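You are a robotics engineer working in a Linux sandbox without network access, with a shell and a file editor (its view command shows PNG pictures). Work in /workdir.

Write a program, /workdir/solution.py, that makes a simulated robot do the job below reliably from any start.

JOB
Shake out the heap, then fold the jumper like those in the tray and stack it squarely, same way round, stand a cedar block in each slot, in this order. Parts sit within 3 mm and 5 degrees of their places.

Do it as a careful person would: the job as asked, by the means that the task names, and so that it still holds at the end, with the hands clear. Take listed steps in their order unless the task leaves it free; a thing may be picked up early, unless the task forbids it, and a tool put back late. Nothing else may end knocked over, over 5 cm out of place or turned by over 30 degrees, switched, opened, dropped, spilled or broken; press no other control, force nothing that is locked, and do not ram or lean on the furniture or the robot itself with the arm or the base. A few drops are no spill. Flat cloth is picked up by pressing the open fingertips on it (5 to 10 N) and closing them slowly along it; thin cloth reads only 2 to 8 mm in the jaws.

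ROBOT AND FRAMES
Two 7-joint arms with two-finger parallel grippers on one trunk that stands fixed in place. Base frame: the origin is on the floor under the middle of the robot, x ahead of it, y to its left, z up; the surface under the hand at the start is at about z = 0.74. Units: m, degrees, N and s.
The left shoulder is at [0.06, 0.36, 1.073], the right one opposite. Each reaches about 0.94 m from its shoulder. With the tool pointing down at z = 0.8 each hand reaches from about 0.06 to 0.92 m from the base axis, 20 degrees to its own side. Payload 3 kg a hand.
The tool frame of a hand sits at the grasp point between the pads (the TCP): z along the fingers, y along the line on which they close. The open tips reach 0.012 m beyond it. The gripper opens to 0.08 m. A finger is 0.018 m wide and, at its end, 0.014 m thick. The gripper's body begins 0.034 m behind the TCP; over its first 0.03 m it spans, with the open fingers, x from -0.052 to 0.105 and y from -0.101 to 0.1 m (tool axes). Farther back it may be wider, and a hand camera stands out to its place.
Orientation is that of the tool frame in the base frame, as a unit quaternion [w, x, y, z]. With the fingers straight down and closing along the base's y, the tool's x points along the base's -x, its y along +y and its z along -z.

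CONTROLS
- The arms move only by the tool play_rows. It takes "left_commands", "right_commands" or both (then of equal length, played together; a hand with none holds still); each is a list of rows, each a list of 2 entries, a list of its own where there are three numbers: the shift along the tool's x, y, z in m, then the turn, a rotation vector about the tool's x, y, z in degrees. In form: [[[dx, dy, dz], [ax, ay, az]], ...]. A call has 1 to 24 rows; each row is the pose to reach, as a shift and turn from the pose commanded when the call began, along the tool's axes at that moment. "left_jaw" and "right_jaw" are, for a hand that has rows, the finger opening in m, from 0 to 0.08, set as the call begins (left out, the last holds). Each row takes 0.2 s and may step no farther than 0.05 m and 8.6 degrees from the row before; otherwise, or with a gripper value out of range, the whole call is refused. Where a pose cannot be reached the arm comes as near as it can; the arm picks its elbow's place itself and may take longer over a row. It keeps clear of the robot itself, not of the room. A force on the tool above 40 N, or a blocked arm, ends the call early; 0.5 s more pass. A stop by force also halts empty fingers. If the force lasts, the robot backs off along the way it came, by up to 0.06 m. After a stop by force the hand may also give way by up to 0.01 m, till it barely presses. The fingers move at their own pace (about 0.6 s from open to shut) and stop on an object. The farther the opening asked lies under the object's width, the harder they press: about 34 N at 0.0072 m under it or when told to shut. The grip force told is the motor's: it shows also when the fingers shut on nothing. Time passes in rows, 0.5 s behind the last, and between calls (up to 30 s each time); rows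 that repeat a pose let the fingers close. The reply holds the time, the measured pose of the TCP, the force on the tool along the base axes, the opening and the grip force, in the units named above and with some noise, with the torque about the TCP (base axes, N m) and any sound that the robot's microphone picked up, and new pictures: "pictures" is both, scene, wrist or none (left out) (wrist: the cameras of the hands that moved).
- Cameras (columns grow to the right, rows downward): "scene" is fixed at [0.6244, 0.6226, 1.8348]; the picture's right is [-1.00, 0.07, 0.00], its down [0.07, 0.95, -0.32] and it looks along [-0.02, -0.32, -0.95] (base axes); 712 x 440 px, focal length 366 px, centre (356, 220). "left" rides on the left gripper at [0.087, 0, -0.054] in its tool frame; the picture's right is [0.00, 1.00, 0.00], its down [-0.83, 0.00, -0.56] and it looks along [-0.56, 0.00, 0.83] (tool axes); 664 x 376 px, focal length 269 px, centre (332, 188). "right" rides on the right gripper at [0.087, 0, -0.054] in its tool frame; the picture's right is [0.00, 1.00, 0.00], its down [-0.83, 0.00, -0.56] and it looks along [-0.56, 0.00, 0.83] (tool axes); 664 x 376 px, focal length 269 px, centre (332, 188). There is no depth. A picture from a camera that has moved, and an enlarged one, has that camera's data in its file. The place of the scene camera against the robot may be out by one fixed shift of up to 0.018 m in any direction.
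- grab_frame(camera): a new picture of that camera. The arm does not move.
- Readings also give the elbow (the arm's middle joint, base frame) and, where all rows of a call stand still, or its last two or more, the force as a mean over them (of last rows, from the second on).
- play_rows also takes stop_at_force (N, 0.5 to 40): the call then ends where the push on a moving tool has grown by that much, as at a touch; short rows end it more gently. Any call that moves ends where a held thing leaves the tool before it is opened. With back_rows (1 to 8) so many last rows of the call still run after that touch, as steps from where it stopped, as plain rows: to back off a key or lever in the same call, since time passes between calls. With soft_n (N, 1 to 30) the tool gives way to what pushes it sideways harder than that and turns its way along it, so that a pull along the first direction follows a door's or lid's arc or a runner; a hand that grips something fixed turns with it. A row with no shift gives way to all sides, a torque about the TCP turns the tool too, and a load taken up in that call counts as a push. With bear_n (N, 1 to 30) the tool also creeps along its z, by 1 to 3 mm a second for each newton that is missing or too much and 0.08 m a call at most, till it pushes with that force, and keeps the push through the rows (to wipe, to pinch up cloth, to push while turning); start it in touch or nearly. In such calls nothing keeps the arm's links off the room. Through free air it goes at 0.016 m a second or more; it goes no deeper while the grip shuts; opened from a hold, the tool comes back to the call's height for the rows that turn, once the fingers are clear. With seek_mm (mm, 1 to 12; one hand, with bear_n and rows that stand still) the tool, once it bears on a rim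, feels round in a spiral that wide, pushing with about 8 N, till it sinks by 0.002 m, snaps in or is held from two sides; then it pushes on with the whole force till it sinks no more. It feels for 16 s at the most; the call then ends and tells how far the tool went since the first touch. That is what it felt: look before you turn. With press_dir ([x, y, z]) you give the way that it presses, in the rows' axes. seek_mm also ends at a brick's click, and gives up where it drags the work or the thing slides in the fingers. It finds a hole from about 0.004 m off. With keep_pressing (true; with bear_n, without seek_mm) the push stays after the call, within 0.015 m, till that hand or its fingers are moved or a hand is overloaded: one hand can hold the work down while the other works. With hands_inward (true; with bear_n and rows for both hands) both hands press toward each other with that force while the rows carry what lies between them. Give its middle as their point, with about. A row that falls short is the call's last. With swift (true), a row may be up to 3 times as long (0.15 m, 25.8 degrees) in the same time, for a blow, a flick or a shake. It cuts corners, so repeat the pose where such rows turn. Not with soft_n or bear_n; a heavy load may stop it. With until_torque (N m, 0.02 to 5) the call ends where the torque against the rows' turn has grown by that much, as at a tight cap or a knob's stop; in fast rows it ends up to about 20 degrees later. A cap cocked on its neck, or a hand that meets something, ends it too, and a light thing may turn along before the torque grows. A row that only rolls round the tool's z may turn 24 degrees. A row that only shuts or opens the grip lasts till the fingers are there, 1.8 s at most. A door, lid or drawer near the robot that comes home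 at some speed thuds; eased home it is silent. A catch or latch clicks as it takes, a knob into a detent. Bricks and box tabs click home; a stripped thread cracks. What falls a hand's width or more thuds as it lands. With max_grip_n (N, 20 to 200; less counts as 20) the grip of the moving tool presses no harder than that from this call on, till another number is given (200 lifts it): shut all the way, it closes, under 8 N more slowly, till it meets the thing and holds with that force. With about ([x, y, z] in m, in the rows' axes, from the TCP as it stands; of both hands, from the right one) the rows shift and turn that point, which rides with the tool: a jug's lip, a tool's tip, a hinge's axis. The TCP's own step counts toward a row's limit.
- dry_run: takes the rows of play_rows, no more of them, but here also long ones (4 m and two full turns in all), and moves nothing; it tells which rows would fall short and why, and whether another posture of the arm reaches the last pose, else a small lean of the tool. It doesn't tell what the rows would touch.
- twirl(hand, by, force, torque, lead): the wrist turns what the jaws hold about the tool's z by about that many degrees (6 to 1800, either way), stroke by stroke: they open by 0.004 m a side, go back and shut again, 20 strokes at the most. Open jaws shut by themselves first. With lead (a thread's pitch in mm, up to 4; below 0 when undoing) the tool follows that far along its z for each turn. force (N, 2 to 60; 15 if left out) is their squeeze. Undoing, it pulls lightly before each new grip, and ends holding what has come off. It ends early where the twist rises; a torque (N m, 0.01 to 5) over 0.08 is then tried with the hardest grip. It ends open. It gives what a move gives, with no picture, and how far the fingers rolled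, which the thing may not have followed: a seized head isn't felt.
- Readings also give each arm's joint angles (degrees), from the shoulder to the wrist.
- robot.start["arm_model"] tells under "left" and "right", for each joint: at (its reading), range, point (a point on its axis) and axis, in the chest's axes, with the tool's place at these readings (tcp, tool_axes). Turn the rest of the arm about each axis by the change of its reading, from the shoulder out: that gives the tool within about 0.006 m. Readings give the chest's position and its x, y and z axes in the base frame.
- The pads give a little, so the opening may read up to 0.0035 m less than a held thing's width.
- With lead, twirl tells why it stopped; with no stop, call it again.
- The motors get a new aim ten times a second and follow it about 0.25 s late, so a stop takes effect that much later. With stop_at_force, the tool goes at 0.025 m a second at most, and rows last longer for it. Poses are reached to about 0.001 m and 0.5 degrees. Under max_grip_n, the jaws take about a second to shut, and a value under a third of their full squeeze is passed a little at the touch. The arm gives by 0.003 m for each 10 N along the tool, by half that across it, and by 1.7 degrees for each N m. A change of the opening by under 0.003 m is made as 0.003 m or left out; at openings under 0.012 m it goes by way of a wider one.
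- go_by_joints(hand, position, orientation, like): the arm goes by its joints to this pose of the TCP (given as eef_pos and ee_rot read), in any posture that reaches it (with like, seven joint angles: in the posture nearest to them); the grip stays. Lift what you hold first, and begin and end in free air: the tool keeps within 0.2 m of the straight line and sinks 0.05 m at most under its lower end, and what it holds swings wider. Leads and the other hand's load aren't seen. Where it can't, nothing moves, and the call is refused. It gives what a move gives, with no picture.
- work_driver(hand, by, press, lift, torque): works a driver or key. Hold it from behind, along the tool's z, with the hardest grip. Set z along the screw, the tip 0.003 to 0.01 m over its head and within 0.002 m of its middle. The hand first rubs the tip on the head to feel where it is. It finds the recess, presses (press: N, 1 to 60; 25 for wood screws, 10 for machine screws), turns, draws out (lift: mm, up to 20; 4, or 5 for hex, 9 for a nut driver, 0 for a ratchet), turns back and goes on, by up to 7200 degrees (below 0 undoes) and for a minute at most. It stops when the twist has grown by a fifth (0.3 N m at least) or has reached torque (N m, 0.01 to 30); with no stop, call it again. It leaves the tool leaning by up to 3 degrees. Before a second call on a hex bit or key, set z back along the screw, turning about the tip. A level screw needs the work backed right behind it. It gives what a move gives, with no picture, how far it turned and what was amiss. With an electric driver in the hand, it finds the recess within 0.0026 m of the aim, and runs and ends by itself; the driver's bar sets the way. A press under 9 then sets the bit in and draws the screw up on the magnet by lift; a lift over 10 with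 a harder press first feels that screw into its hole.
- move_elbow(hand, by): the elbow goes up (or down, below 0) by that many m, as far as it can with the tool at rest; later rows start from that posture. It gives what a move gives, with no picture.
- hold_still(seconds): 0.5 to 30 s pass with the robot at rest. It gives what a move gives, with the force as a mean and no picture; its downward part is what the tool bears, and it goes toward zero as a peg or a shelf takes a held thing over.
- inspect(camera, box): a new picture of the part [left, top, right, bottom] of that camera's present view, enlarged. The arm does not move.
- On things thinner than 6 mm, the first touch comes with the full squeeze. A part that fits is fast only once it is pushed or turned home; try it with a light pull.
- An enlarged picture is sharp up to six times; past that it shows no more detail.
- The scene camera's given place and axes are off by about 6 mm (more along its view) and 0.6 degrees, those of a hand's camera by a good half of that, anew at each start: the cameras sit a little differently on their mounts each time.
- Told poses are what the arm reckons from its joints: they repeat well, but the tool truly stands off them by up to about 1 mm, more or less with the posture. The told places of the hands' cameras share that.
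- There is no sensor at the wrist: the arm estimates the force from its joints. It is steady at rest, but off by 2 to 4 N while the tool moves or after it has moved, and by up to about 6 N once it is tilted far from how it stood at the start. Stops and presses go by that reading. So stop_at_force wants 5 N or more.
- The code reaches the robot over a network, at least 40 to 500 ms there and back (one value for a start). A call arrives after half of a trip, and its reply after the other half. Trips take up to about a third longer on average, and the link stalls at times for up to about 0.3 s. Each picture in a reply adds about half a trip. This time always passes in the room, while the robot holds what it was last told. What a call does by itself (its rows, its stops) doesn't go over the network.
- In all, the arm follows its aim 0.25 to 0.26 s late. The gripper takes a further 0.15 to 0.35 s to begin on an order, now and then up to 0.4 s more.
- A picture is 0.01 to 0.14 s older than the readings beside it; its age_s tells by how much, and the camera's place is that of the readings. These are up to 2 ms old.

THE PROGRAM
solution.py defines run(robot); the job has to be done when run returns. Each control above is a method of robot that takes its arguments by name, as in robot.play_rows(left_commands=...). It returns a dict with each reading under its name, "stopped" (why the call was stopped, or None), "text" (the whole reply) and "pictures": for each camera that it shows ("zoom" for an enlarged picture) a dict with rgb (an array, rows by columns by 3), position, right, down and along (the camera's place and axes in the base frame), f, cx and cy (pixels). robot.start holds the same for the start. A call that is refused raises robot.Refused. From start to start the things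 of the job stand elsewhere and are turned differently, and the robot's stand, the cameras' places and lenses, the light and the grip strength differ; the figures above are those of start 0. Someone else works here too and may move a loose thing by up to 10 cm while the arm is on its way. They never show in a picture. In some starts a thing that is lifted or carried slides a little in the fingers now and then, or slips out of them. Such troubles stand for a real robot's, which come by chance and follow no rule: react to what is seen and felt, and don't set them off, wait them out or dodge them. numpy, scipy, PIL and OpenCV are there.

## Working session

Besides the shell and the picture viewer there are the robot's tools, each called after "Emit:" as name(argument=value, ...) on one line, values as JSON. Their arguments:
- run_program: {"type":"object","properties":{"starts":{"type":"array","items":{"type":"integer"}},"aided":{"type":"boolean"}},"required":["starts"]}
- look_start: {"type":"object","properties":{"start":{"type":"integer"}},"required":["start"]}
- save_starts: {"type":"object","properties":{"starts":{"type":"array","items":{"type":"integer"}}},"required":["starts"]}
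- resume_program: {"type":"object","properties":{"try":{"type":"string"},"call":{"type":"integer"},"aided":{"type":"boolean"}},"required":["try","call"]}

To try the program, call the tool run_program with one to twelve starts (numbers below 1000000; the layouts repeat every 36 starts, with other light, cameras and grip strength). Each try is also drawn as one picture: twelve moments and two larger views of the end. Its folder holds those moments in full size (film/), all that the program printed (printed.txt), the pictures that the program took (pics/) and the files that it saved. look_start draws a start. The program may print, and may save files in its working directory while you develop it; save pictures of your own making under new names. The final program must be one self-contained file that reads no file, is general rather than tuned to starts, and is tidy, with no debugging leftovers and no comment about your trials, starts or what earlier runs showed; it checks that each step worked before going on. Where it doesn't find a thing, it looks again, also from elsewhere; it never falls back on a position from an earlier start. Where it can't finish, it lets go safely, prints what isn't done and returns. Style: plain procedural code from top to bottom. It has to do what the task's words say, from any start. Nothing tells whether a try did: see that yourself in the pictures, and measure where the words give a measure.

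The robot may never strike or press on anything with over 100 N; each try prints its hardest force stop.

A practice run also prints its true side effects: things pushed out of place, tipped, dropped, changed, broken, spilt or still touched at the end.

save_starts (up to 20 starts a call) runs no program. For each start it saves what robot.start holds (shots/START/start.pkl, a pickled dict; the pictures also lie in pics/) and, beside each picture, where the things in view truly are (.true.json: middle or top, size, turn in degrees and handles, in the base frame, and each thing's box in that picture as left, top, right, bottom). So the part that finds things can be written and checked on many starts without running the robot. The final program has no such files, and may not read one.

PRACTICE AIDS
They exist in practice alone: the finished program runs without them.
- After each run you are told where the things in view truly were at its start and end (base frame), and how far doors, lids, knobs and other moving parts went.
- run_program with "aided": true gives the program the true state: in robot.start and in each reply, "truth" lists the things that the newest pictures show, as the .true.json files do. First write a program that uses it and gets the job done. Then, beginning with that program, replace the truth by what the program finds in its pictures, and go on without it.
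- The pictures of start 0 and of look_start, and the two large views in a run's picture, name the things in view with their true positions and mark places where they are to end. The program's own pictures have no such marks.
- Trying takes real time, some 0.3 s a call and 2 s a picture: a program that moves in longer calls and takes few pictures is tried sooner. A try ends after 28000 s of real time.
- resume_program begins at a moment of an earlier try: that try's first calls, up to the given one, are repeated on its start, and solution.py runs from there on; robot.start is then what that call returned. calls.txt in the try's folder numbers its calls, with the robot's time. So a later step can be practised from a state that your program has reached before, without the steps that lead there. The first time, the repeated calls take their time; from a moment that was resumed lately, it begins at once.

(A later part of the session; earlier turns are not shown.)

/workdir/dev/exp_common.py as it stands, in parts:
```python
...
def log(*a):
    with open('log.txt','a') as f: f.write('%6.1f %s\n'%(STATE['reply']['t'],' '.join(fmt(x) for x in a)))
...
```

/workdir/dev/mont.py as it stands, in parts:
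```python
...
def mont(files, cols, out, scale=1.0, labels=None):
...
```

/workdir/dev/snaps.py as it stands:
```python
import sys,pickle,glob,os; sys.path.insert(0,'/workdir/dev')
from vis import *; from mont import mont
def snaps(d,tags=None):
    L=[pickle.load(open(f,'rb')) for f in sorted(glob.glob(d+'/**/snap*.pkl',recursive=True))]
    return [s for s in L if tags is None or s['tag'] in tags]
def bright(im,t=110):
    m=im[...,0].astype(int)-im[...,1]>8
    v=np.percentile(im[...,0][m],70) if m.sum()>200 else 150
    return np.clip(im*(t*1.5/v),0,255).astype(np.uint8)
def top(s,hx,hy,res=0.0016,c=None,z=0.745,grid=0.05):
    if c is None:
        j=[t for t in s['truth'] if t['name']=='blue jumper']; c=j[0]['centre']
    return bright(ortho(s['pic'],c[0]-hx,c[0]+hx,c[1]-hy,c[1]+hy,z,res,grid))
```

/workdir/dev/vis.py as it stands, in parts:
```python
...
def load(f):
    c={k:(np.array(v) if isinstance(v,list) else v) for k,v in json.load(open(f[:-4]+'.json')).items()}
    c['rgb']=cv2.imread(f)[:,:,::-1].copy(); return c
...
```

```bash
cd /workdir; cat dev/exp3.py; cat dev/exp5.py; cat dev/vis.py dev/mont.py dev/fake.py
```

```text
TOUCH=TABLE+TIP
def other(h): return 'right' if h=='left' else 'left'
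def pinch(goals,width=0.03,force=7,top=0.0,slide=None):
    move({h:[at_height(p,max(pose_of(h)[2],TOUCH+0.08)) if False else at_height(p,TOUCH+0.07+top),at_height(p,TOUCH+0.03+top),at_height(p,TOUCH+0.008+top)] for h,p in goals.items()},jaw={h:width for h in goals})
    play({h:[None]*4 for h in goals},bear_n=force); rep('bear')
    if slide is None: play({h:[None]*3 for h in goals},jaw={h:0.0 for h in goals},bear_n=force,pictures='wrist')
    else: play({h:[shifted(pose_of(h),*(slide[h]*k)) for k in (0.33,0.67,1,1)] for h in goals},jaw={h:0.0 for h in goals},bear_n=force,pictures='wrist')
    rep('shut')
    for h in goals: snap('shut',STATE['reply']['pictures'][h])
def arc(a,b,rise,n=8):
    out=[]
    for k in range(1,n+1):
        t=np.pi*k/n; s=0.5*(k/n)+0.5*(1-np.cos(t))/2
        out.append(shifted(a+(b-a)*s,dz=rise*np.sin(t)))
    return out
def release(hands,width=0.03):
    for h in hands: snap('laid',STATE['reply']['pictures'][h])
    set_jaws({h:width for h in hands}); rep('open')
def view(hand,xy,H,tag,**kw):
    g={hand:[shifted(pose_of(hand),dz=0.04),view_pose(hand,xy,H)]}
    o=other(hand)
    if np.linalg.norm(pose_of(o)[:3]-rest_pose(o)[:3])>0.05: g[o]=[shifted(pose_of(o),dz=0.1),rest_pose(o)]
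    if pose_of(hand)[2]<0.85: move({h:shifted(pose_of(h),dz=0.04) for h in g},step=0.02)
    r=move(g,jaw={hand:0.08},hold=1,pictures='wrist'); rep('view '+tag); jum(); snap(tag,r['pictures'][hand]); return r['pictures'][hand]
def points(pic,xy,ymin):
    G=grid(xy,(0.35,0.48),0.743,0.002); m=(sample(pic,blueness(pic['rgb']),G)>0.07)&(G[...,1]>ymin)
    m=ndimage.binary_opening(m,iterations=2)
    l,n=ndimage.label(m); k=np.argmax(np.bincount(l.ravel())[1:])+1
    return G[l==k][:,:2]
def tip(P,near):
    Q=P[np.linalg.norm(P-near,axis=1)<0.11]
    d=unit(Q[np.linalg.norm(Q-near,axis=1)<0.055].mean(0)-Q.mean(0))
    Q=Q[np.linalg.norm(Q-near,axis=1)<0.07]
    s=Q@d; c=Q[s>s.max()-0.03].mean(0)
    return c,d
def to_A(first,x0,yc,ymin):
    j=jum(); c=np.array(j['centre'][:2]); h=np.array(j['own_corners'][first][:2])
    d=unit(h-c); p=h-d*(0.008 if first else 0.012)
    g=make_pose(p,TOUCH,jaw_yaw('left',p,across(d),0))
    g=within_reach('left',g,heading(g[3]))
    pinch({'left':g},0.05,top=0.004)
    y=g[3]
    move({'left':[at_height(g,0.9),within_reach('left',make_pose(p-[0.12,0.05],1.2,y*0.5)),within_reach('left',make_pose((0.5,yc-0.2),1.5))],'right':rest_pose('right')},hold=3); rep('up')
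    move({'left':[within_reach('left',make_pose((0.5,yc-0.2),1.42)),within_reach('left',make_pose((0.5,yc+0.05),1.3)),make_pose((0.5,yc+0.33),1.08)]},step=0.04); rep('draped')
    r=move({'right':view_pose('right',(0.5,yc-0.2),0.35)},pictures='wrist',hold=1); j=jum(); snap('drape',r['pictures']['right'])
    P=points(r['pictures']['right'],(0.5,yc-0.2),ymin)
    c,d=tip(P,np.array(j['own_corners'][1-first][:2])); log('cuff',c,d)
    pinch({'right':make_pose(c,TOUCH,jaw_yaw('right',c,across(d),0))},0.06)
    def both(x,z,w,lean=0): return {h:within_reach(h,make_pose((x,yc+SIDE[h]*w),z,0,(lean,0))) for h in HANDS}
    def seq(*L): return {h:[l[h] for l in L] for h in HANDS}
    move(seq(both(0.55,1.15,0.28),both(0.55,1.2,0.335))); rep('spread')
    b=both(0.55,1.2,0.335)
    play({h:[shifted(b[h],dz=z) for z in (0.05,0.05,-0.05,-0.05,0.05,0.05,-0.05,-0.05,0,0,0)] for h in HANDS},swift=True,pictures='scene'); rep('shaken'); jum()
    xa=x0+0.07
    move(seq(both(xa+0.2,1.09,0.335),both(xa+0.19,1.03,0.335),both(xa-0.11,0.80,0.325),both(xa-0.13,0.765,0.32)),step=0.035,pictures='wrist'); rep('laid')
    release(HANDS,0.04)
    return view('left',(xa+0.05,yc),0.55,'A')
def hem_A(pic,xy,ymin):
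    P=points(pic,xy,ymin); P=P[P[:,0]>P[:,0].max()-0.08]
    return {h:P[np.argmax(P[:,0]+SIDE[h]*P[:,1])] for h in HANDS}
def frame():
    j=STATE['j']; s=np.array(j['own_corners'])[2:,:2]; n=np.array(j['neck'][:2])
    V=unit(s[0]-s[1]); V*=np.sign(V[1]); U=across(V); m=s.mean(0)
    U*=np.sign((m-np.array(j['centre'][:2]))@U)
    return lambda u,v:m+U*(u+0.038)+V*v,U,V
def carry(hand,a,b,closing,rise,zend=0.008,width=0.03,slide=False,top=0.0,tilt=0.0):
    g=make_pose(a,TOUCH,jaw_yaw(hand,a,closing,0)); g=within_reach(hand,g,heading(g[3]))
    pinch({hand:g},width,top=top,slide={hand:unit(b-a)*width/2} if slide else None)
    e=g.copy(); e[:3]=np.r_[b,TOUCH+zend]; e[4:]+=unit(b-a)*tilt
    move({hand:arc(pose_of(hand),e,rise)},hold=1,pictures='wrist'); rep('carried')
    release([hand],0.025)
def cloth(s,v):
    tr=np.array(thing('woollens tray')[0]['centre']) if thing('woollens tray') else np.array(thing('folded jumper')[0]['centre'])+[0.026,0,0]
    x0=round((tr[0]-0.032)/0.05)*0.05+0.032; yc=tr[1]+0.52; ymin=tr[1]+0.12
    pic=to_A(v['first'],x0,yc,ymin); xa=x0+0.07
    H=hem_A(pic,(xa,yc),ymin); log('hem',H['left'],H['right'])
    V=unit(H['left']-H['right']); U=-across(V)
    g={}
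    for h in HANDS:
        p=H[h]-V*SIDE[h]*0.018-U*0.008; q=make_pose(p,TOUCH,jaw_yaw(h,p,U,-90*SIDE[h])); g[h]=within_reach(h,q,heading(q[3]))
    pinch(g,0.03,top=0.003)
    if v['F']=='open':
        move({h:arc(pose_of(h),at_height(shifted(g[h],*(-U*0.405)),TOUCH+0.006),0.14,12) for h in HANDS},hold=1,pictures='wrist')
    else:
        def both(x,z): return {h:within_reach(h,make_pose((x,yc+SIDE[h]*0.113),z,-90*SIDE[h])) for h in HANDS}
        def seq(*L): return {h:[l[h] for l in L] for h in HANDS}
        move(seq(both(0.55,1.0),both(0.45,1.3))); rep('hemup')
        b=both(0.45,1.3)
        play({h:[shifted(b[h],dz=z) for z in (-0.08,-0.08,0,0,-0.08,-0.08,0,0,0)] for h in HANDS},swift=True,pictures='scene'); rep('shaken'); jum()
        if v['F']=='away': move(seq(both(xa-0.2,1.25),both(xa-0.14,1.1),both(xa+0.16,0.8),both(xa+0.22,TOUCH+0.008)),step=0.035,pictures='wrist')
        else: move(seq(both(xa+0.14,1.25),both(xa+0.12,1.1),both(xa-0.16,0.8),both(xa-0.22,TOUCH+0.008)),step=0.035,pictures='wrist')
    release(HANDS)
    pic=view('left',(xa,yc),0.55,'F'); pt,U,V=frame()
    r=move({'left':view_pose('left',pt(-0.05,0),0.25)},hold=1,pictures='wrist'); snap('collar',r['pictures']['left'])
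    P=points(pic,(xa,yc),ymin)
    cuffs=sorted(np.array(STATE['j']['own_corners'])[:2,:2],key=lambda c:-c[1])
    if v['F']!='open':
        g={}
        for h,c in zip(HANDS,cuffs):
            c,d=tip(P,c); q=make_pose(c,TOUCH,jaw_yaw(h,c,across(d),0)); g[h]=within_reach(h,q,heading(q[3]))
        pinch(g,0.05)
        move({h:[at_height(g[h],0.8),within_reach(h,make_pose(pt(-0.02,SIDE[h]*0.33),0.88,g[h][3])),within_reach(h,make_pose(pt(-0.23,SIDE[h]*0.36),TOUCH+0.01,g[h][3]))] for h in HANDS},step=0.03,pictures='wrist')
        release(HANDS); pic=view('left',(xa,yc),0.55,'F2'); pt,U,V=frame(); P=points(pic,(xa,yc),ymin)
        cuffs=sorted(np.array(STATE['j']['own_corners'])[:2,:2],key=lambda c:-c[1])
    mid=pt(-0.175,0); sl=v.get('slide',False); tilt=v.get('tilt',0)
    def flap(sg,u):
        e=0.128+min(1,(u+0.345)/0.21)*0.022
        carry('left',pt(u,sg*(e-0.004)),pt(u,sg*(0.176-e+0.012)),V,0.035,0.010 if u<-0.2 else 0.014,slide=sl,tilt=tilt)
        view('left',mid,0.42,'flap')
    def cuff_now(sg):
        c=[np.array(k[:2]) for k in STATE['j']['own_corners'][:2]]
        return c[idx[sg]]
    own=np.array(STATE['j']['own_corners'])[:2,:2]; idx={1:int(np.argmax(own[:,1])),-1:int(np.argmin(own[:,1]))}
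    for sg,h in ((1,'left'),(-1,'right')):
        c,d=tip(P,cuffs[0 if sg>0 else 1])
        if h=='right' and v['S'] in ('first','pull'): move({'left':rest_pose('left')})
        if v['S']=='first':
            b=pt(-0.265,-sg*0.025); carry(h,c,b,b-c,0.13,0.012); view('left',mid,0.45,'sleeve')
        elif v['S']=='pull':
            b=pt(-0.24,-sg*0.16); g=make_pose(c,TOUCH,jaw_yaw(h,c,V,0)); pinch({h:g},0.03)
            e=make_pose(b,TOUCH+0.04,g[3]); e2=make_pose(pt(-0.28,sg*0.04),TOUCH+0.014,g[3])
            move({h:arc(pose_of(h),e,0.16,14)+arc(e,e2,0.04,6)},pictures='wrist'); release([h]); view('left',mid,0.45,'sleeve')
            flap(sg,-0.32)
        elif v['S']=='classic':
            for u in v['flaps']: flap(sg,u)
            pic=STATE['reply']['pictures']['left']; c,d=tip(points(pic,mid,ymin),cuff_now(sg)); b=pt(-0.31,sg*0.03)
            if h=='right': move({'left':rest_pose('left')})
            carry(h,c,b,V,0.08,0.016); view('left',mid,0.45,'sleeve')
    if v['S']=='first':
        for sg in (1,-1):
            for u in v['flaps']: flap(sg,u)
    ue,ut,dr=(-0.34,-0.012,U) if v['half']!='collar' else (-0.03,-0.315,-U)
    hs=HANDS if v['half']!='one' else ('left',)
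    g={h:make_pose(pt(ue,SIDE[h]*0.068*(len(hs)-1)),TOUCH,jaw_yaw(h,mid,U,-90*SIDE[h]),-V*SIDE[h]*20*(len(hs)-1)) for h in hs}
    if len(hs)==2: move({h:at_height(shifted(g[h],*(V*SIDE[h]*0.06)),0.95) for h in hs})
    pinch(g,0.04,top=0.008)
    move({h:arc(pose_of(h),at_height(shifted(g[h],*(U*(ut-ue))),TOUCH+0.022),0.12,12) for h in hs},hold=1,pictures='wrist'); rep('half')
    release(hs); cen=pt(-0.085,0) if v['half']!='collar' else pt(-0.26,0)
    pic=view('left',cen,0.35,'pack'); Q=points(pic,cen,ymin)
    o={'open':dr,'crease':-dr,'side':-V}[v['T']]
    cen=Q.mean(0); band=Q[abs((Q-cen)@across(o))<0.02]; edge=cen+o*((band-cen)@o).max()*0.975
    move({'left':rest_pose('left')})
    p=edge-o*0.012; g=make_pose(p,TOUCH,jaw_yaw('right',p,o,45),-o*v.get('scoop',0))
    pinch({'right':g},0.06,top=0.016,force=9)
    pile=np.array([x0-0.026,tr[1]+0.002]); zt=0.799
    move({'right':arc(pose_of('right'),make_pose(p-o*0.15,1.05,g[3]),0.0,10)},pictures='scene'); rep('lifted'); jum()
    r=move({'left':make_pose(p-o*0.15+[0.0,0.33],0.97,-90,(0,-40))},pictures='wrist'); snap('hang',r['pictures']['left'])
    move({'left':rest_pose('left'),'right':[make_pose(pile-o*0.09,1.05,g[3])]},hold=3)
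    move({'right':[make_pose(pile-o*0.08,zt+0.185,g[3]),make_pose(pile-o*0.04,zt+0.13,g[3]),make_pose(pile+o*0.05,zt+0.045,g[3]),make_pose(pile+o*0.08,zt+0.022,g[3])]},step=0.02,pictures='wrist'); rep('put')
    release(['right'],0.05); view('right',pile,0.35,'end')
def blocks(s):
    B=thing('cedar block'); tr=np.array(thing('woollens tray')[0]['centre']); c=tr[:2]+[0.1355,0]
    for yaw,H,dx in ((0,0.45,0),(0,0.22,0),(90,0.22,0),(170,0.22,0),(-70,0.22,0),(0,0.22,0.12),(170,0.22,0.12),(90,0.22,0.12),(0,0.16,0.12)):
        r=move({'right':view_pose('right',c+[dx,0],H,yaw),'left':rest_pose('left')},hold=1,pictures='wrist'); rep('cal'); snap('cal',r['pictures']['right'])
    for k,b in enumerate(sorted([b for b in B if b['tilt']<10],key=lambda b:-abs(wrap(b['yaw'],180)))):
        p=np.array(b['centre'][:2]); cl=heading(b['yaw']); yaw=jaw_yaw('right',p,cl,90); z=b['foot_top_z'][1]-0.004
        g=make_pose(p,z,yaw)
        r=move({'right':[at_height(g,0.9),at_height(g,z+0.04)]},jaw={'right':0.046},hold=1,pictures='wrist'); snap('pre',r['pictures']['right'])
        move({'right':g},step=0.015,hold=1); rep('down'); set_jaws({'right':0.0},max_grip_n=30); rep('grip')
        r=move({'right':at_height(g,0.87)},pictures='wrist',hold=1); snap('held',r['pictures']['right'])
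        t=c+[0,(k-1.5)*0.0535]+[0.0015*(k==1),0.0015*(k==2)]; ty=180 if yaw>90 else 0; zb=z-b['foot_top_z'][0]
        g=make_pose(t,0.77+zb+0.006,ty)
        r=move({'right':[at_height(g,0.87),g]},hold=1,pictures='wrist'); snap('over',r['pictures']['right']); rep('over')
        move({'right':at_height(g,0.745+zb)},step=0.008,stop_at_force=7); rep('in'); log(STATE['reply']['text'][:300])
        if pose_of('right')[2]>0.765+zb:
            play({'right':[None]*3},bear_n=8,seek_mm=4); rep('seek'); log(STATE['reply']['text'])
        play({'right':[None]*5},bear_n=8); rep('seat')
        set_jaws({'right':0.044}); r=move({'right':at_height(g,0.9)},step=0.03,pictures='wrist',hold=1); snap('placed',r['pictures']['right']); log(thing('cedar block'))
VAR={
 8:dict(first=1,F='open',S='first',flaps=(-0.08,-0.32),half='hem',T='open'),
 2:dict(first=1,F='open',S='first',flaps=(-0.32,-0.08),half='collar',T='crease',slide=True),
 6:dict(first=1,F='open',S='first',flaps=(-0.16,-0.32),half='hem',T='side',tilt=-25,scoop=10),
 14:dict(first=1,F='open',S='classic',flaps=(-0.08,-0.32),half='one',T='crease',scoop=10),
 3:dict(first=1,F='open',S='pull',half='collar',T='open',scoop=10,slide=True),
 10:dict(first=0,F='open',S='first',flaps=(-0.10,-0.30),half='hem',T='crease',slide=True,tilt=25,scoop=10),
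 20:dict(first=0,F='open',S='pull',half='hem',T='side'),
 31:dict(first=0,F='open',S='classic',flaps=(-0.32,-0.08),half='collar',T='side',slide=True,scoop=10),
 27:dict(first=1,F='away',S='first',flaps=(-0.08,-0.32),half='collar',T='open',slide=True),
 35:dict(first=0,F='toward',S='pull',half='hem',T='crease'),
}
def run(robot):
    STATE.update(robot=robot,reply=robot.start,yaw={'left':0.0,'right':0.0}); s=which(robot); t0=time.time()
    try:
        cloth(s,VAR[s]) if s in VAR else blocks(s)
    except Exception:
        import traceback; print(traceback.format_exc()[-500:])
    print(s,'real',int(time.time()-t0))
TRAY=__TRAYS__
def run(robot):
    STATE.update(robot=robot,reply=robot.start,yaw={'left':0.0,'right':0.0}); s=which(robot); t0=time.time()
    x0,y0=TRAY[s]; yc=float(np.clip(0,y0+0.44,y0+0.52)); STATE['middle']=yc; xa=max(0.52-0.4*max(yc-0.18,0),x0+0.02)
    Z=TOUCH+0.012+(0.075 if y0+0.6<yc+0.12 else 0)
    def pair(x,z,w,lean,y=yc): return {h:make_pose((x,y+SIDE[h]*w),z,-90*SIDE[h],(0,-SIDE[h]*lean)) for h in HANDS}
    def seq(*L): return {h:[l[h] for l in L] for h in HANDS}
    for w,lean in ((0.075,12),(0.068,15),(0.068,10)):
        try:
            log('try',w,lean)
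            move({h:at_height(pose_of(h),1.0) for h in HANDS},jaw={h:0.03 for h in HANDS})
            for h in HANDS: travel(h,rest_pose(h))
            for h in HANDS: travel(h,pair(xa-0.107,0.9,w+0.05,lean)[h])
            move(seq(pair(xa-0.107,Z+0.04,w,lean),pair(xa-0.107,Z,w,lean)))
            a=pair(xa-0.107,Z,w,lean); b=pair(xa+0.19,Z+0.02,w,lean)
            move({h:arc(a[h],b[h],0.12) for h in HANDS})
            move(seq(pair(xa+0.045,0.85,w,lean),pair(xa+0.045,Z+0.01,w,lean)))
            yt=max(y0,-0.46)
            move(seq(pair(xa+0.12,1.01,w,lean),pair(x0+0.06,1.01,w,lean,yt)))
            move(seq(pair(x0+0.05,0.98,w,lean,yt),pair(x0-0.11,0.84,w,lean,yt)))
            move(seq(pair(x0-0.11,0.95,w+0.03,lean,yt)))
        except Trouble as e: log('trouble',e)
import json,cv2,numpy as np,glob,os
def load(f):
    c={k:(np.array(v) if isinstance(v,list) else v) for k,v in json.load(open(f[:-4]+'.json')).items()}
    c['rgb']=cv2.imread(f)[:,:,::-1].copy(); return c
def proj(c,P):
    d=np.asarray(P,float)-c['position']; z=d@c['along']
    return np.stack([c['cx']+c['f']*(d@c['right'])/z,c['cy']+c['f']*(d@c['down'])/z],-1)
def ortho(c,x0,x1,y0,y1,z=0.74,res=0.002,grid=0.1):
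    xs=np.arange(x1,x0,-res); ys=np.arange(y1,y0,-res)
    X,Y=np.meshgrid(xs,ys,indexing='ij'); P=np.stack([X,Y,np.full_like(X,z)],-1)
    uv=proj(c,P).astype(np.float32)-0.5
    uv[((P-c['position'])@c['along'])<0.01]=-10
    im=cv2.remap(c['rgb'],uv[...,0],uv[...,1],cv2.INTER_LINEAR)[:,:,::-1].copy()
    if grid:
        for x in np.arange(np.ceil(x0/grid)*grid,x1,grid):
            r=int((x1-x)/res); cv2.putText(im,'%.2f'%x,(0,r),0,0.35,(0,255,255),1)
            for y in np.arange(np.ceil(y0/grid)*grid,y1,grid):
                k=int((y1-y)/res); cv2.drawMarker(im,(k,r),(0,255,255),cv2.MARKER_CROSS,4,1)
        for y in np.arange(np.ceil(y0/grid)*grid,y1,grid): cv2.putText(im,'%.2f'%y,(int((y1-y)/res)-12,im.shape[0]-3),0,0.35,(0,255,255),1)
    return im
import sys, cv2, numpy as np
def mont(files, cols, out, scale=1.0, labels=None):
    ims=[cv2.imread(f) if isinstance(f,str) else f for f in files]
    ims=[cv2.resize(i,None,fx=scale,fy=scale,interpolation=cv2.INTER_AREA if scale<1 else cv2.INTER_CUBIC) for i in ims]
    h=max(i.shape[0] for i in ims); w=max(i.shape[1] for i in ims)
    rows=(len(ims)+cols-1)//cols
    M=np.zeros((rows*h,cols*w,3),np.uint8)
    for k,i in enumerate(ims):
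        r,c=divmod(k,cols); M[r*h:r*h+i.shape[0],c*w:c*w+i.shape[1]]=i
        t=labels[k] if labels else (files[k] if isinstance(files[k],str) else str(k))
        cv2.putText(M,str(t)[-40:],(c*w+4,r*h+14),0,0.45,(0,0,0),3);cv2.putText(M,str(t)[-40:],(c*w+4,r*h+14),0,0.45,(0,255,255),1)
    cv2.imwrite(out,M)
if __name__=='__main__':
    mont(sys.argv[4:],int(sys.argv[2]),sys.argv[1],float(sys.argv[3]))
# kinematic stand-in that only checks row limits and call formats
import numpy as np,pickle,json,copy
from scipy.spatial.transform import Rotation as R
class Fake:
    class Refused(Exception): pass
    def __init__(s,n,pic=None,truth=None):
        s.start=pickle.load(open(f'/workdir/shots/{n}/start.pkl','rb')); T={}
        for c in ['scene','left','right']:
            for t in json.load(open(f'/workdir/shots/{n}/pics/000_{c}.true.json'))['things']: T[(t['name'],tuple(t['centre']))]=t
        s.start['truth']=list(T.values()); s.r=copy.deepcopy(s.start); s.pic=pic; s.truth=truth; s.calls=0
    def play_rows(s,**k):
        s.calls+=1; r=copy.deepcopy(s.r); L=set()
        for h in ('left','right'):
            rows=k.get(h+'_commands')
            if rows is None: assert h+'_jaw' not in k; continue
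            L.add(len(rows)); assert 1<=len(rows)<=24; json.dumps(rows)
            p=np.zeros(3); q=R.identity(); f=3 if k.get('swift') else 1
            for a,b in rows:
                assert np.linalg.norm(np.array(a)-p)<=0.05*f,('step',np.linalg.norm(np.array(a)-p)); Q=R.from_rotvec(b,degrees=True)
                assert np.degrees((q.inv()*Q).magnitude())<=8.6*f,'turn'; p=np.array(a); q=Q
            w,x,y,z=r[h+'_ee_rot']; R0=R.from_quat([x,y,z,w]); r[h+'_eef_pos']=(np.array(r[h+'_eef_pos'])+R0.apply(p)).tolist()
            x,y,z,w=(R0*q).as_quat(); r[h+'_ee_rot']=[w,x,y,z]
            if h+'_jaw' in k: r[h+'_width']=max(k[h+'_jaw'],0.003)
        assert len(L)==1; r['text']=''; r['stopped']=None; r['t']+=0.2*L.pop()+0.9
        if s.pic is not None: r['pictures']={c:s.pic for c in ('scene','left','right')}
        if s.truth is not None: r['truth']=s.truth
        s.r=r; return r
    def go_by_joints(s,hand,position,orientation,like=None):
        r=copy.deepcopy(s.r); r[hand+'_eef_pos']=list(position); r[hand+'_ee_rot']=list(orientation); r[hand+'_joint angles']=list(like); r['t']+=3; r['text']=''; r['stopped']=None; s.r=r; return r
```

View /workdir/start0/pics/000_scene.png

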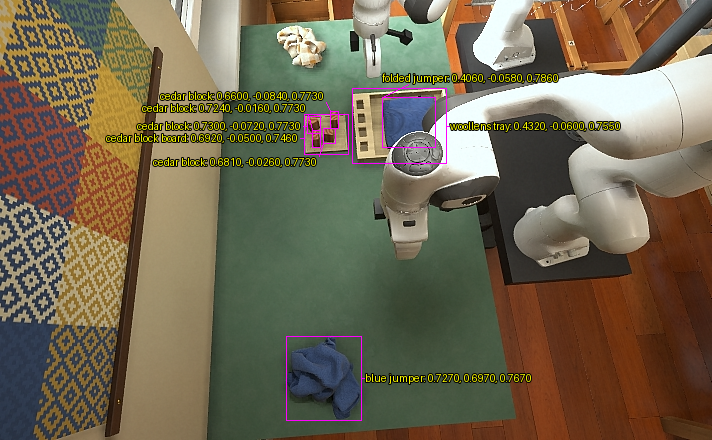

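```bash
cd /workdir; ls runs/006_start2 runs/006_start4 runs/006_start2/film; cat shots/3/pics/000_scene.true.json | python3 -c "
import json,sys
d=json.load(sys.stdin)
for k,v in d.items():
    if k!='things': print(k,v)
for t in d['things']: print(t)"
```

```text
runs/006_start2:
calls.txt
film
film.png
log.txt
pics
printed.txt
snap01_shut.pkl
snap02_drape.pkl
snap03_shut.pkl
snap04_laid.pkl
snap05_laid.pkl
snap06_A.pkl
snap07_shut.pkl
snap08_shut.pkl
snap09_laid.pkl
snap10_laid.pkl
snap11_F.pkl
snap12_collar.pkl
snap13_shut.pkl
snap14_laid.pkl
snap15_sleeve.pkl
snap16_shut.pkl
snap17_laid.pkl
snap18_sleeve.pkl
snap19_shut.pkl
snap20_laid.pkl
snap21_flap.pkl
snap22_shut.pkl
snap23_laid.pkl
snap24_flap.pkl
snap25_shut.pkl
snap26_laid.pkl
snap27_flap.pkl
snap28_shut.pkl
snap29_laid.pkl
snap30_flap.pkl
snap31_shut.pkl
snap32_shut.pkl
snap33_laid.pkl
snap34_laid.pkl
snap35_pack.pkl
snap36_shut.pkl
snap37_hang.pkl
snap38_laid.pkl
snap39_end.pkl
solution.py

runs/006_start2/film:
00_0s.png
01_19s.png
02_35s.png
03_46s.png
04_63s.png
05_84s.png
06_103s.png
07_129s.png
08_152s.png
09_173s.png
10_204s.png
11_226s.png

runs/006_start4:
calls.txt
film
film.png
log.txt
pics
printed.txt
snap01_cal.pkl
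snap02_cal.pkl
snap03_cal.pkl
snap04_cal.pkl
snap05_cal.pkl
snap06_cal.pkl
snap07_cal.pkl
snap08_cal.pkl
snap09_cal.pkl
snap10_pre.pkl
snap11_held.pkl
snap12_over.pkl
snap13_placed.pkl
snap14_pre.pkl
snap15_held.pkl
snap16_over.pkl
snap17_placed.pkl
snap18_pre.pkl
snap19_held.pkl
snap20_over.pkl
snap21_placed.pkl
snap22_pre.pkl
snap23_held.pkl
snap24_over.pkl
snap25_placed.pkl
solution.py
time_s 0.0
{'name': 'blue jumper', 'centre': [0.766, 0.387, 0.766], 'corners': [[0.672, 0.451, 0.75], [0.746, 0.295, 0.743], [0.875, 0.412, 0.742], [0.732, 0.505, 0.745]], 'top_z': 0.83, 'own_corners': [[0.75, 0.295, 0.742], [0.703, 0.499, 0.744], [0.768, 0.441, 0.744], [0.82, 0.383, 0.741]], 'lies_open': 0.19, 'neck': [0.704, 0.379, 0.742], 'box': [249, 320, 323, 398]}
{'name': 'cedar block', 'centre': [0.648, -0.33, 0.773], 'size': [0.034, 0.022, 0.05], 'yaw': -48.0, 'tilt': 0, 'foot_top_z': [0.748, 0.798], 'box': [302, 108, 315, 126]}
{'name': 'cedar block', 'centre': [0.724, -0.316, 0.773], 'size': [0.034, 0.022, 0.05], 'yaw': -90.0, 'tilt': 0, 'foot_top_z': [0.748, 0.798], 'box': [280, 115, 290, 132]}
{'name': 'cedar block', 'centre': [0.66, -0.384, 0.773], 'size': [0.034, 0.022, 0.05], 'yaw': -90.0, 'tilt': 0, 'foot_top_z': [0.748, 0.798], 'box': [299, 94, 308, 111]}
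{'name': 'cedar block', 'centre': [0.703, -0.379, 0.773], 'size': [0.034, 0.022, 0.05], 'yaw': 23.0, 'tilt': 0, 'foot_top_z': [0.748, 0.798], 'box': [283, 96, 298, 114]}
{'name': 'folded jumper', 'centre': [0.406, -0.358, 0.786], 'size': [0.184, 0.183, 0.026], 'yaw': -89.0, 'tilt': 0, 'foot_top_z': [0.774, 0.799], 'box': [355, 76, 413, 130]}
{'name': 'woollens tray', 'centre': [0.432, -0.36, 0.755], 'size': [0.25, 0.32, 0.03], 'yaw': -90.0, 'tilt': 0, 'foot_top_z': [0.74, 0.77], 'box': [322, 66, 428, 147]}
{'name': 'folded jumper', 'centre': [0.403, -0.359, 0.761], 'size': [0.184, 0.183, 0.026], 'yaw': -91.0, 'tilt': 0, 'foot_top_z': [0.747, 0.775], 'box': [357, 122, 412, 132]}
{'name': 'cedar block board', 'centre': [0.692, -0.35, 0.746], 'size': [0.14, 0.14, 0.012], 'yaw': -90.0, 'tilt': 0, 'foot_top_z': [0.74, 0.752], 'box': [273, 96, 319, 139]}
```

```bash
cd /workdir; cat > tmp/v1.py <<'E'
import sys; sys.path.insert(0,'/workdir/dev')
from snaps import *
ims=[];lab=[]
for st in (14,31):
    for s in snaps(f'/workdir/runs/006_start{st}',('drape','A','F','flap','sleeve','pack','end')):
        c=[t for t in s['truth'] if t['name']=='blue jumper']
        if not c: continue
        ims.append(top(s,0.24,0.40 ,0.002)); lab.append(f"{st} {s['tag']}")
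mont(ims,4,'/workdir/view/a.png',1.0,lab)
E
python3 tmp/v1.py
```

```text
(no output)
```

View /workdir/view/a.png

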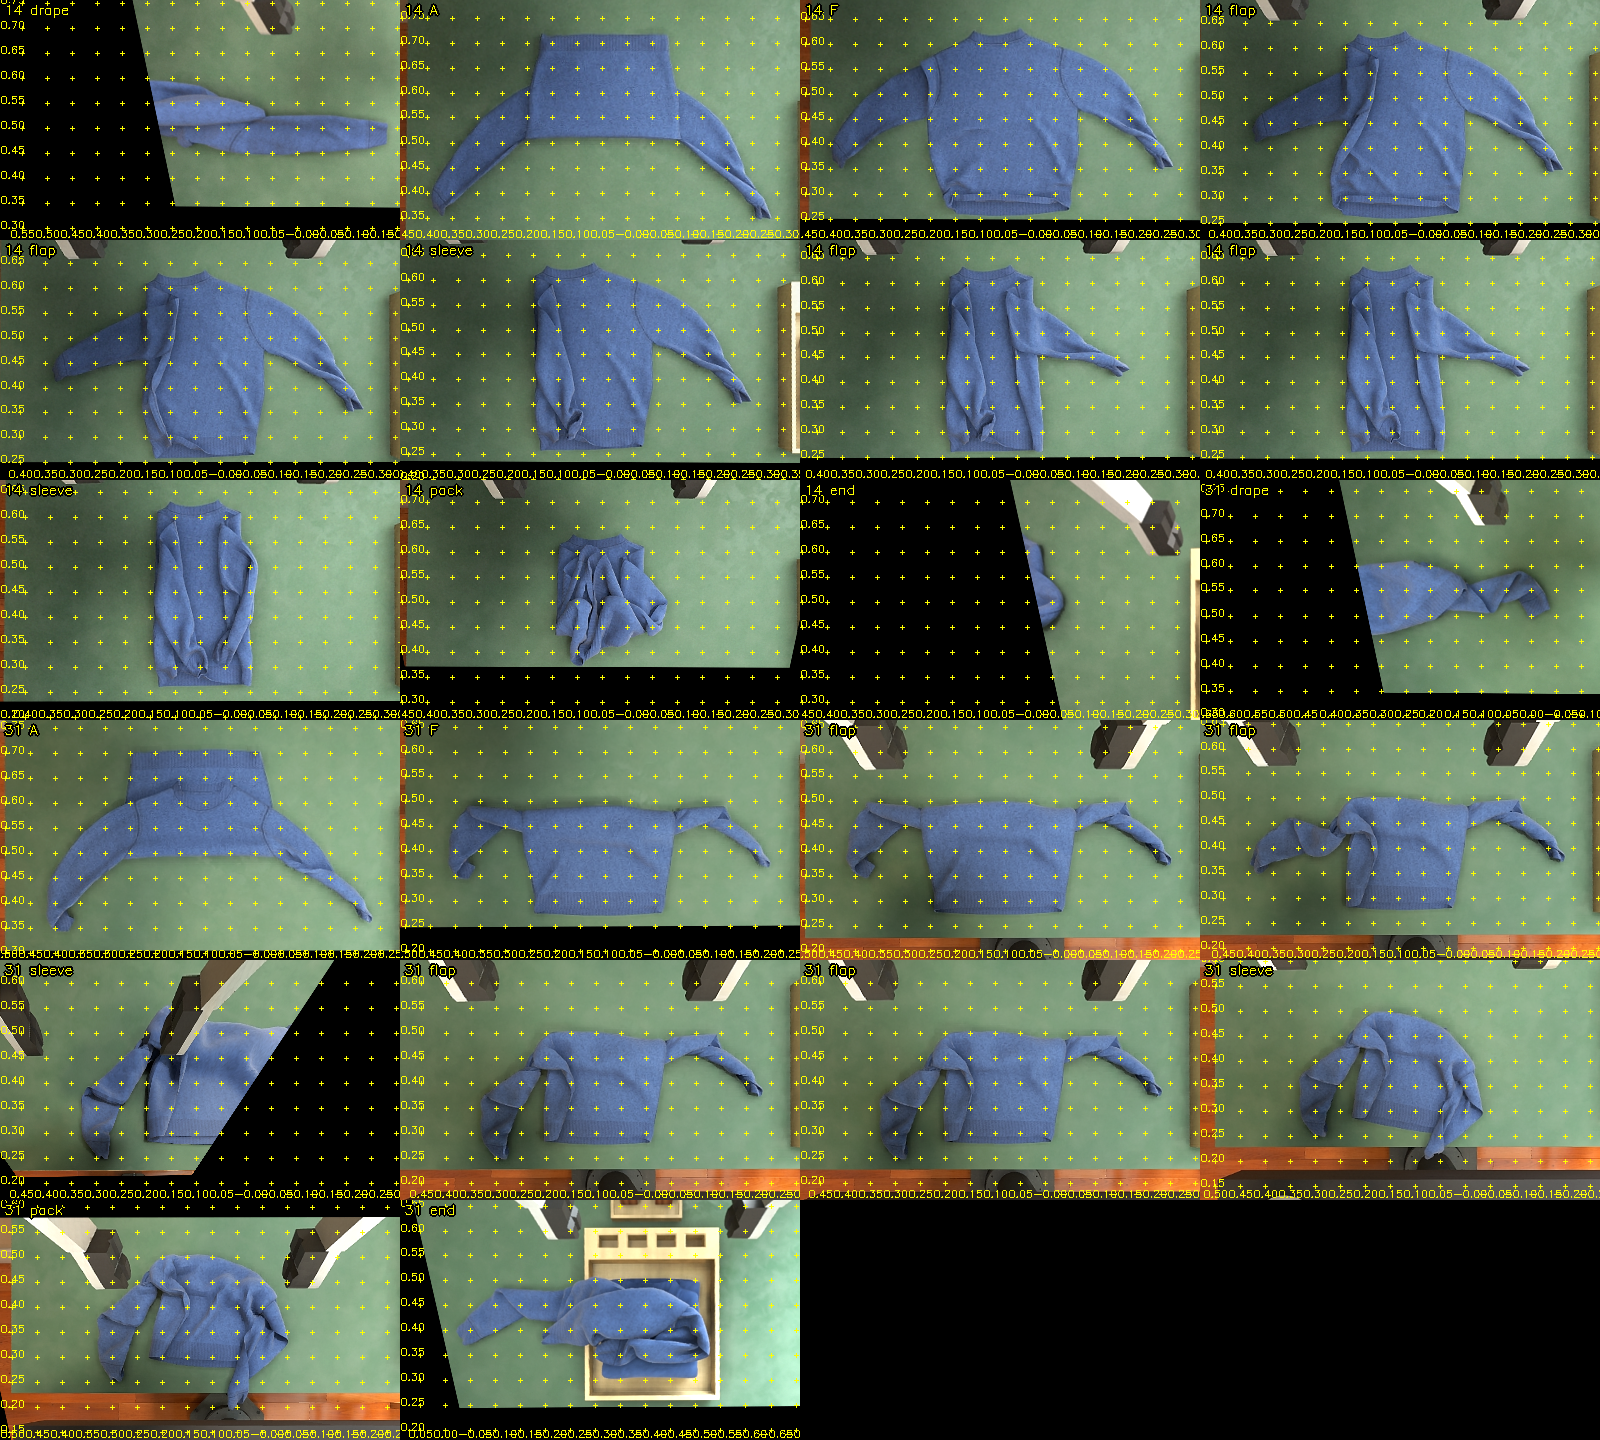

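```bash
cd /workdir; cat > tmp/v2.py <<'E'
import sys; sys.path.insert(0,'/workdir/dev')
from snaps import *
ims=[];lab=[]
S=snaps('/workdir/runs/006_start4')
for k in (1,5,8,9,10,11,12,13):
    s=S[k]; ims.append(s['pic']['rgb'][:,:,::-1].copy()); lab.append(s['tag'])
S=snaps('/workdir/runs/006_start9')
for k in (5,6,7,8):
    s=S[k]; ims.append(s['pic']['rgb'][:,:,::-1].copy()); lab.append(s['tag'])
mont(ims,3,'/workdir/view/a.png',0.9,lab)
E
python3 tmp/v2.py
```

```text
(no output)
```

View /workdir/view/a.png

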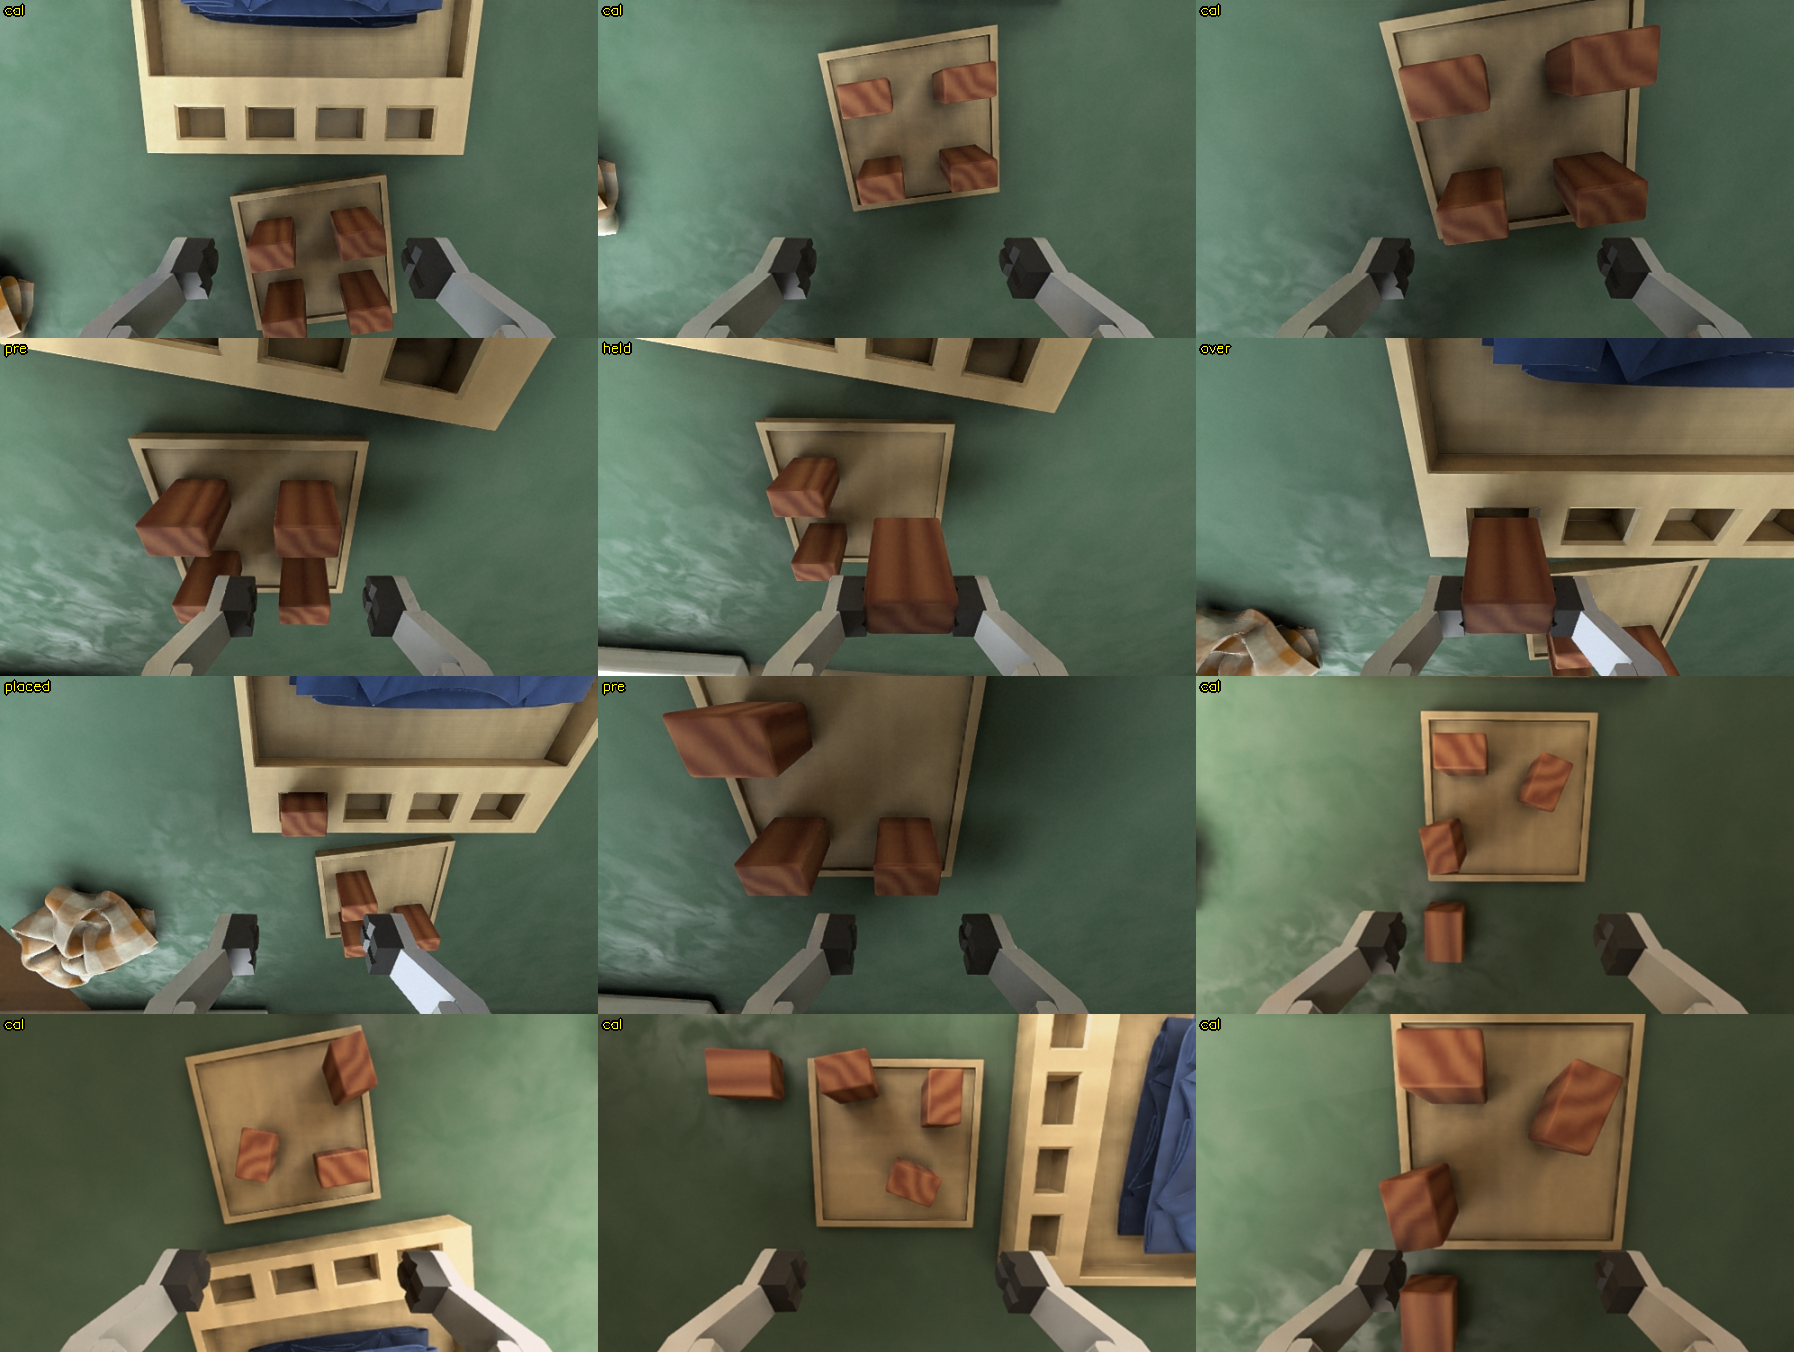

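```bash
cd /workdir; cat > tmp/v3.py <<'E'
import sys; sys.path.insert(0,'/workdir/dev')
from snaps import *
ims=[];lab=[]
def red(rgb):
    f=cv2.GaussianBlur(rgb.astype(np.float32),(0,0),0.7)
    return np.log((f[...,0]+6)/(f[...,1]+6))
for st,ks in ((4,(1,5,9,10,11,12)),(9,(5,7,9,10,11,12))):
    S=snaps(f'/workdir/runs/006_start{st}')
    for k in ks:
        r=red(S[k]['pic']['rgb']); ims.append(cv2.applyColorMap(np.clip((r+0.1)/0.8*255,0,255).astype(np.uint8),cv2.COLORMAP_TURBO)[:,60:600]); lab.append(S[k]['tag'])
mont(ims,3,'/workdir/view/a.png',0.8,lab)
E
python3 tmp/v3.py
```

```text
(no output)
```

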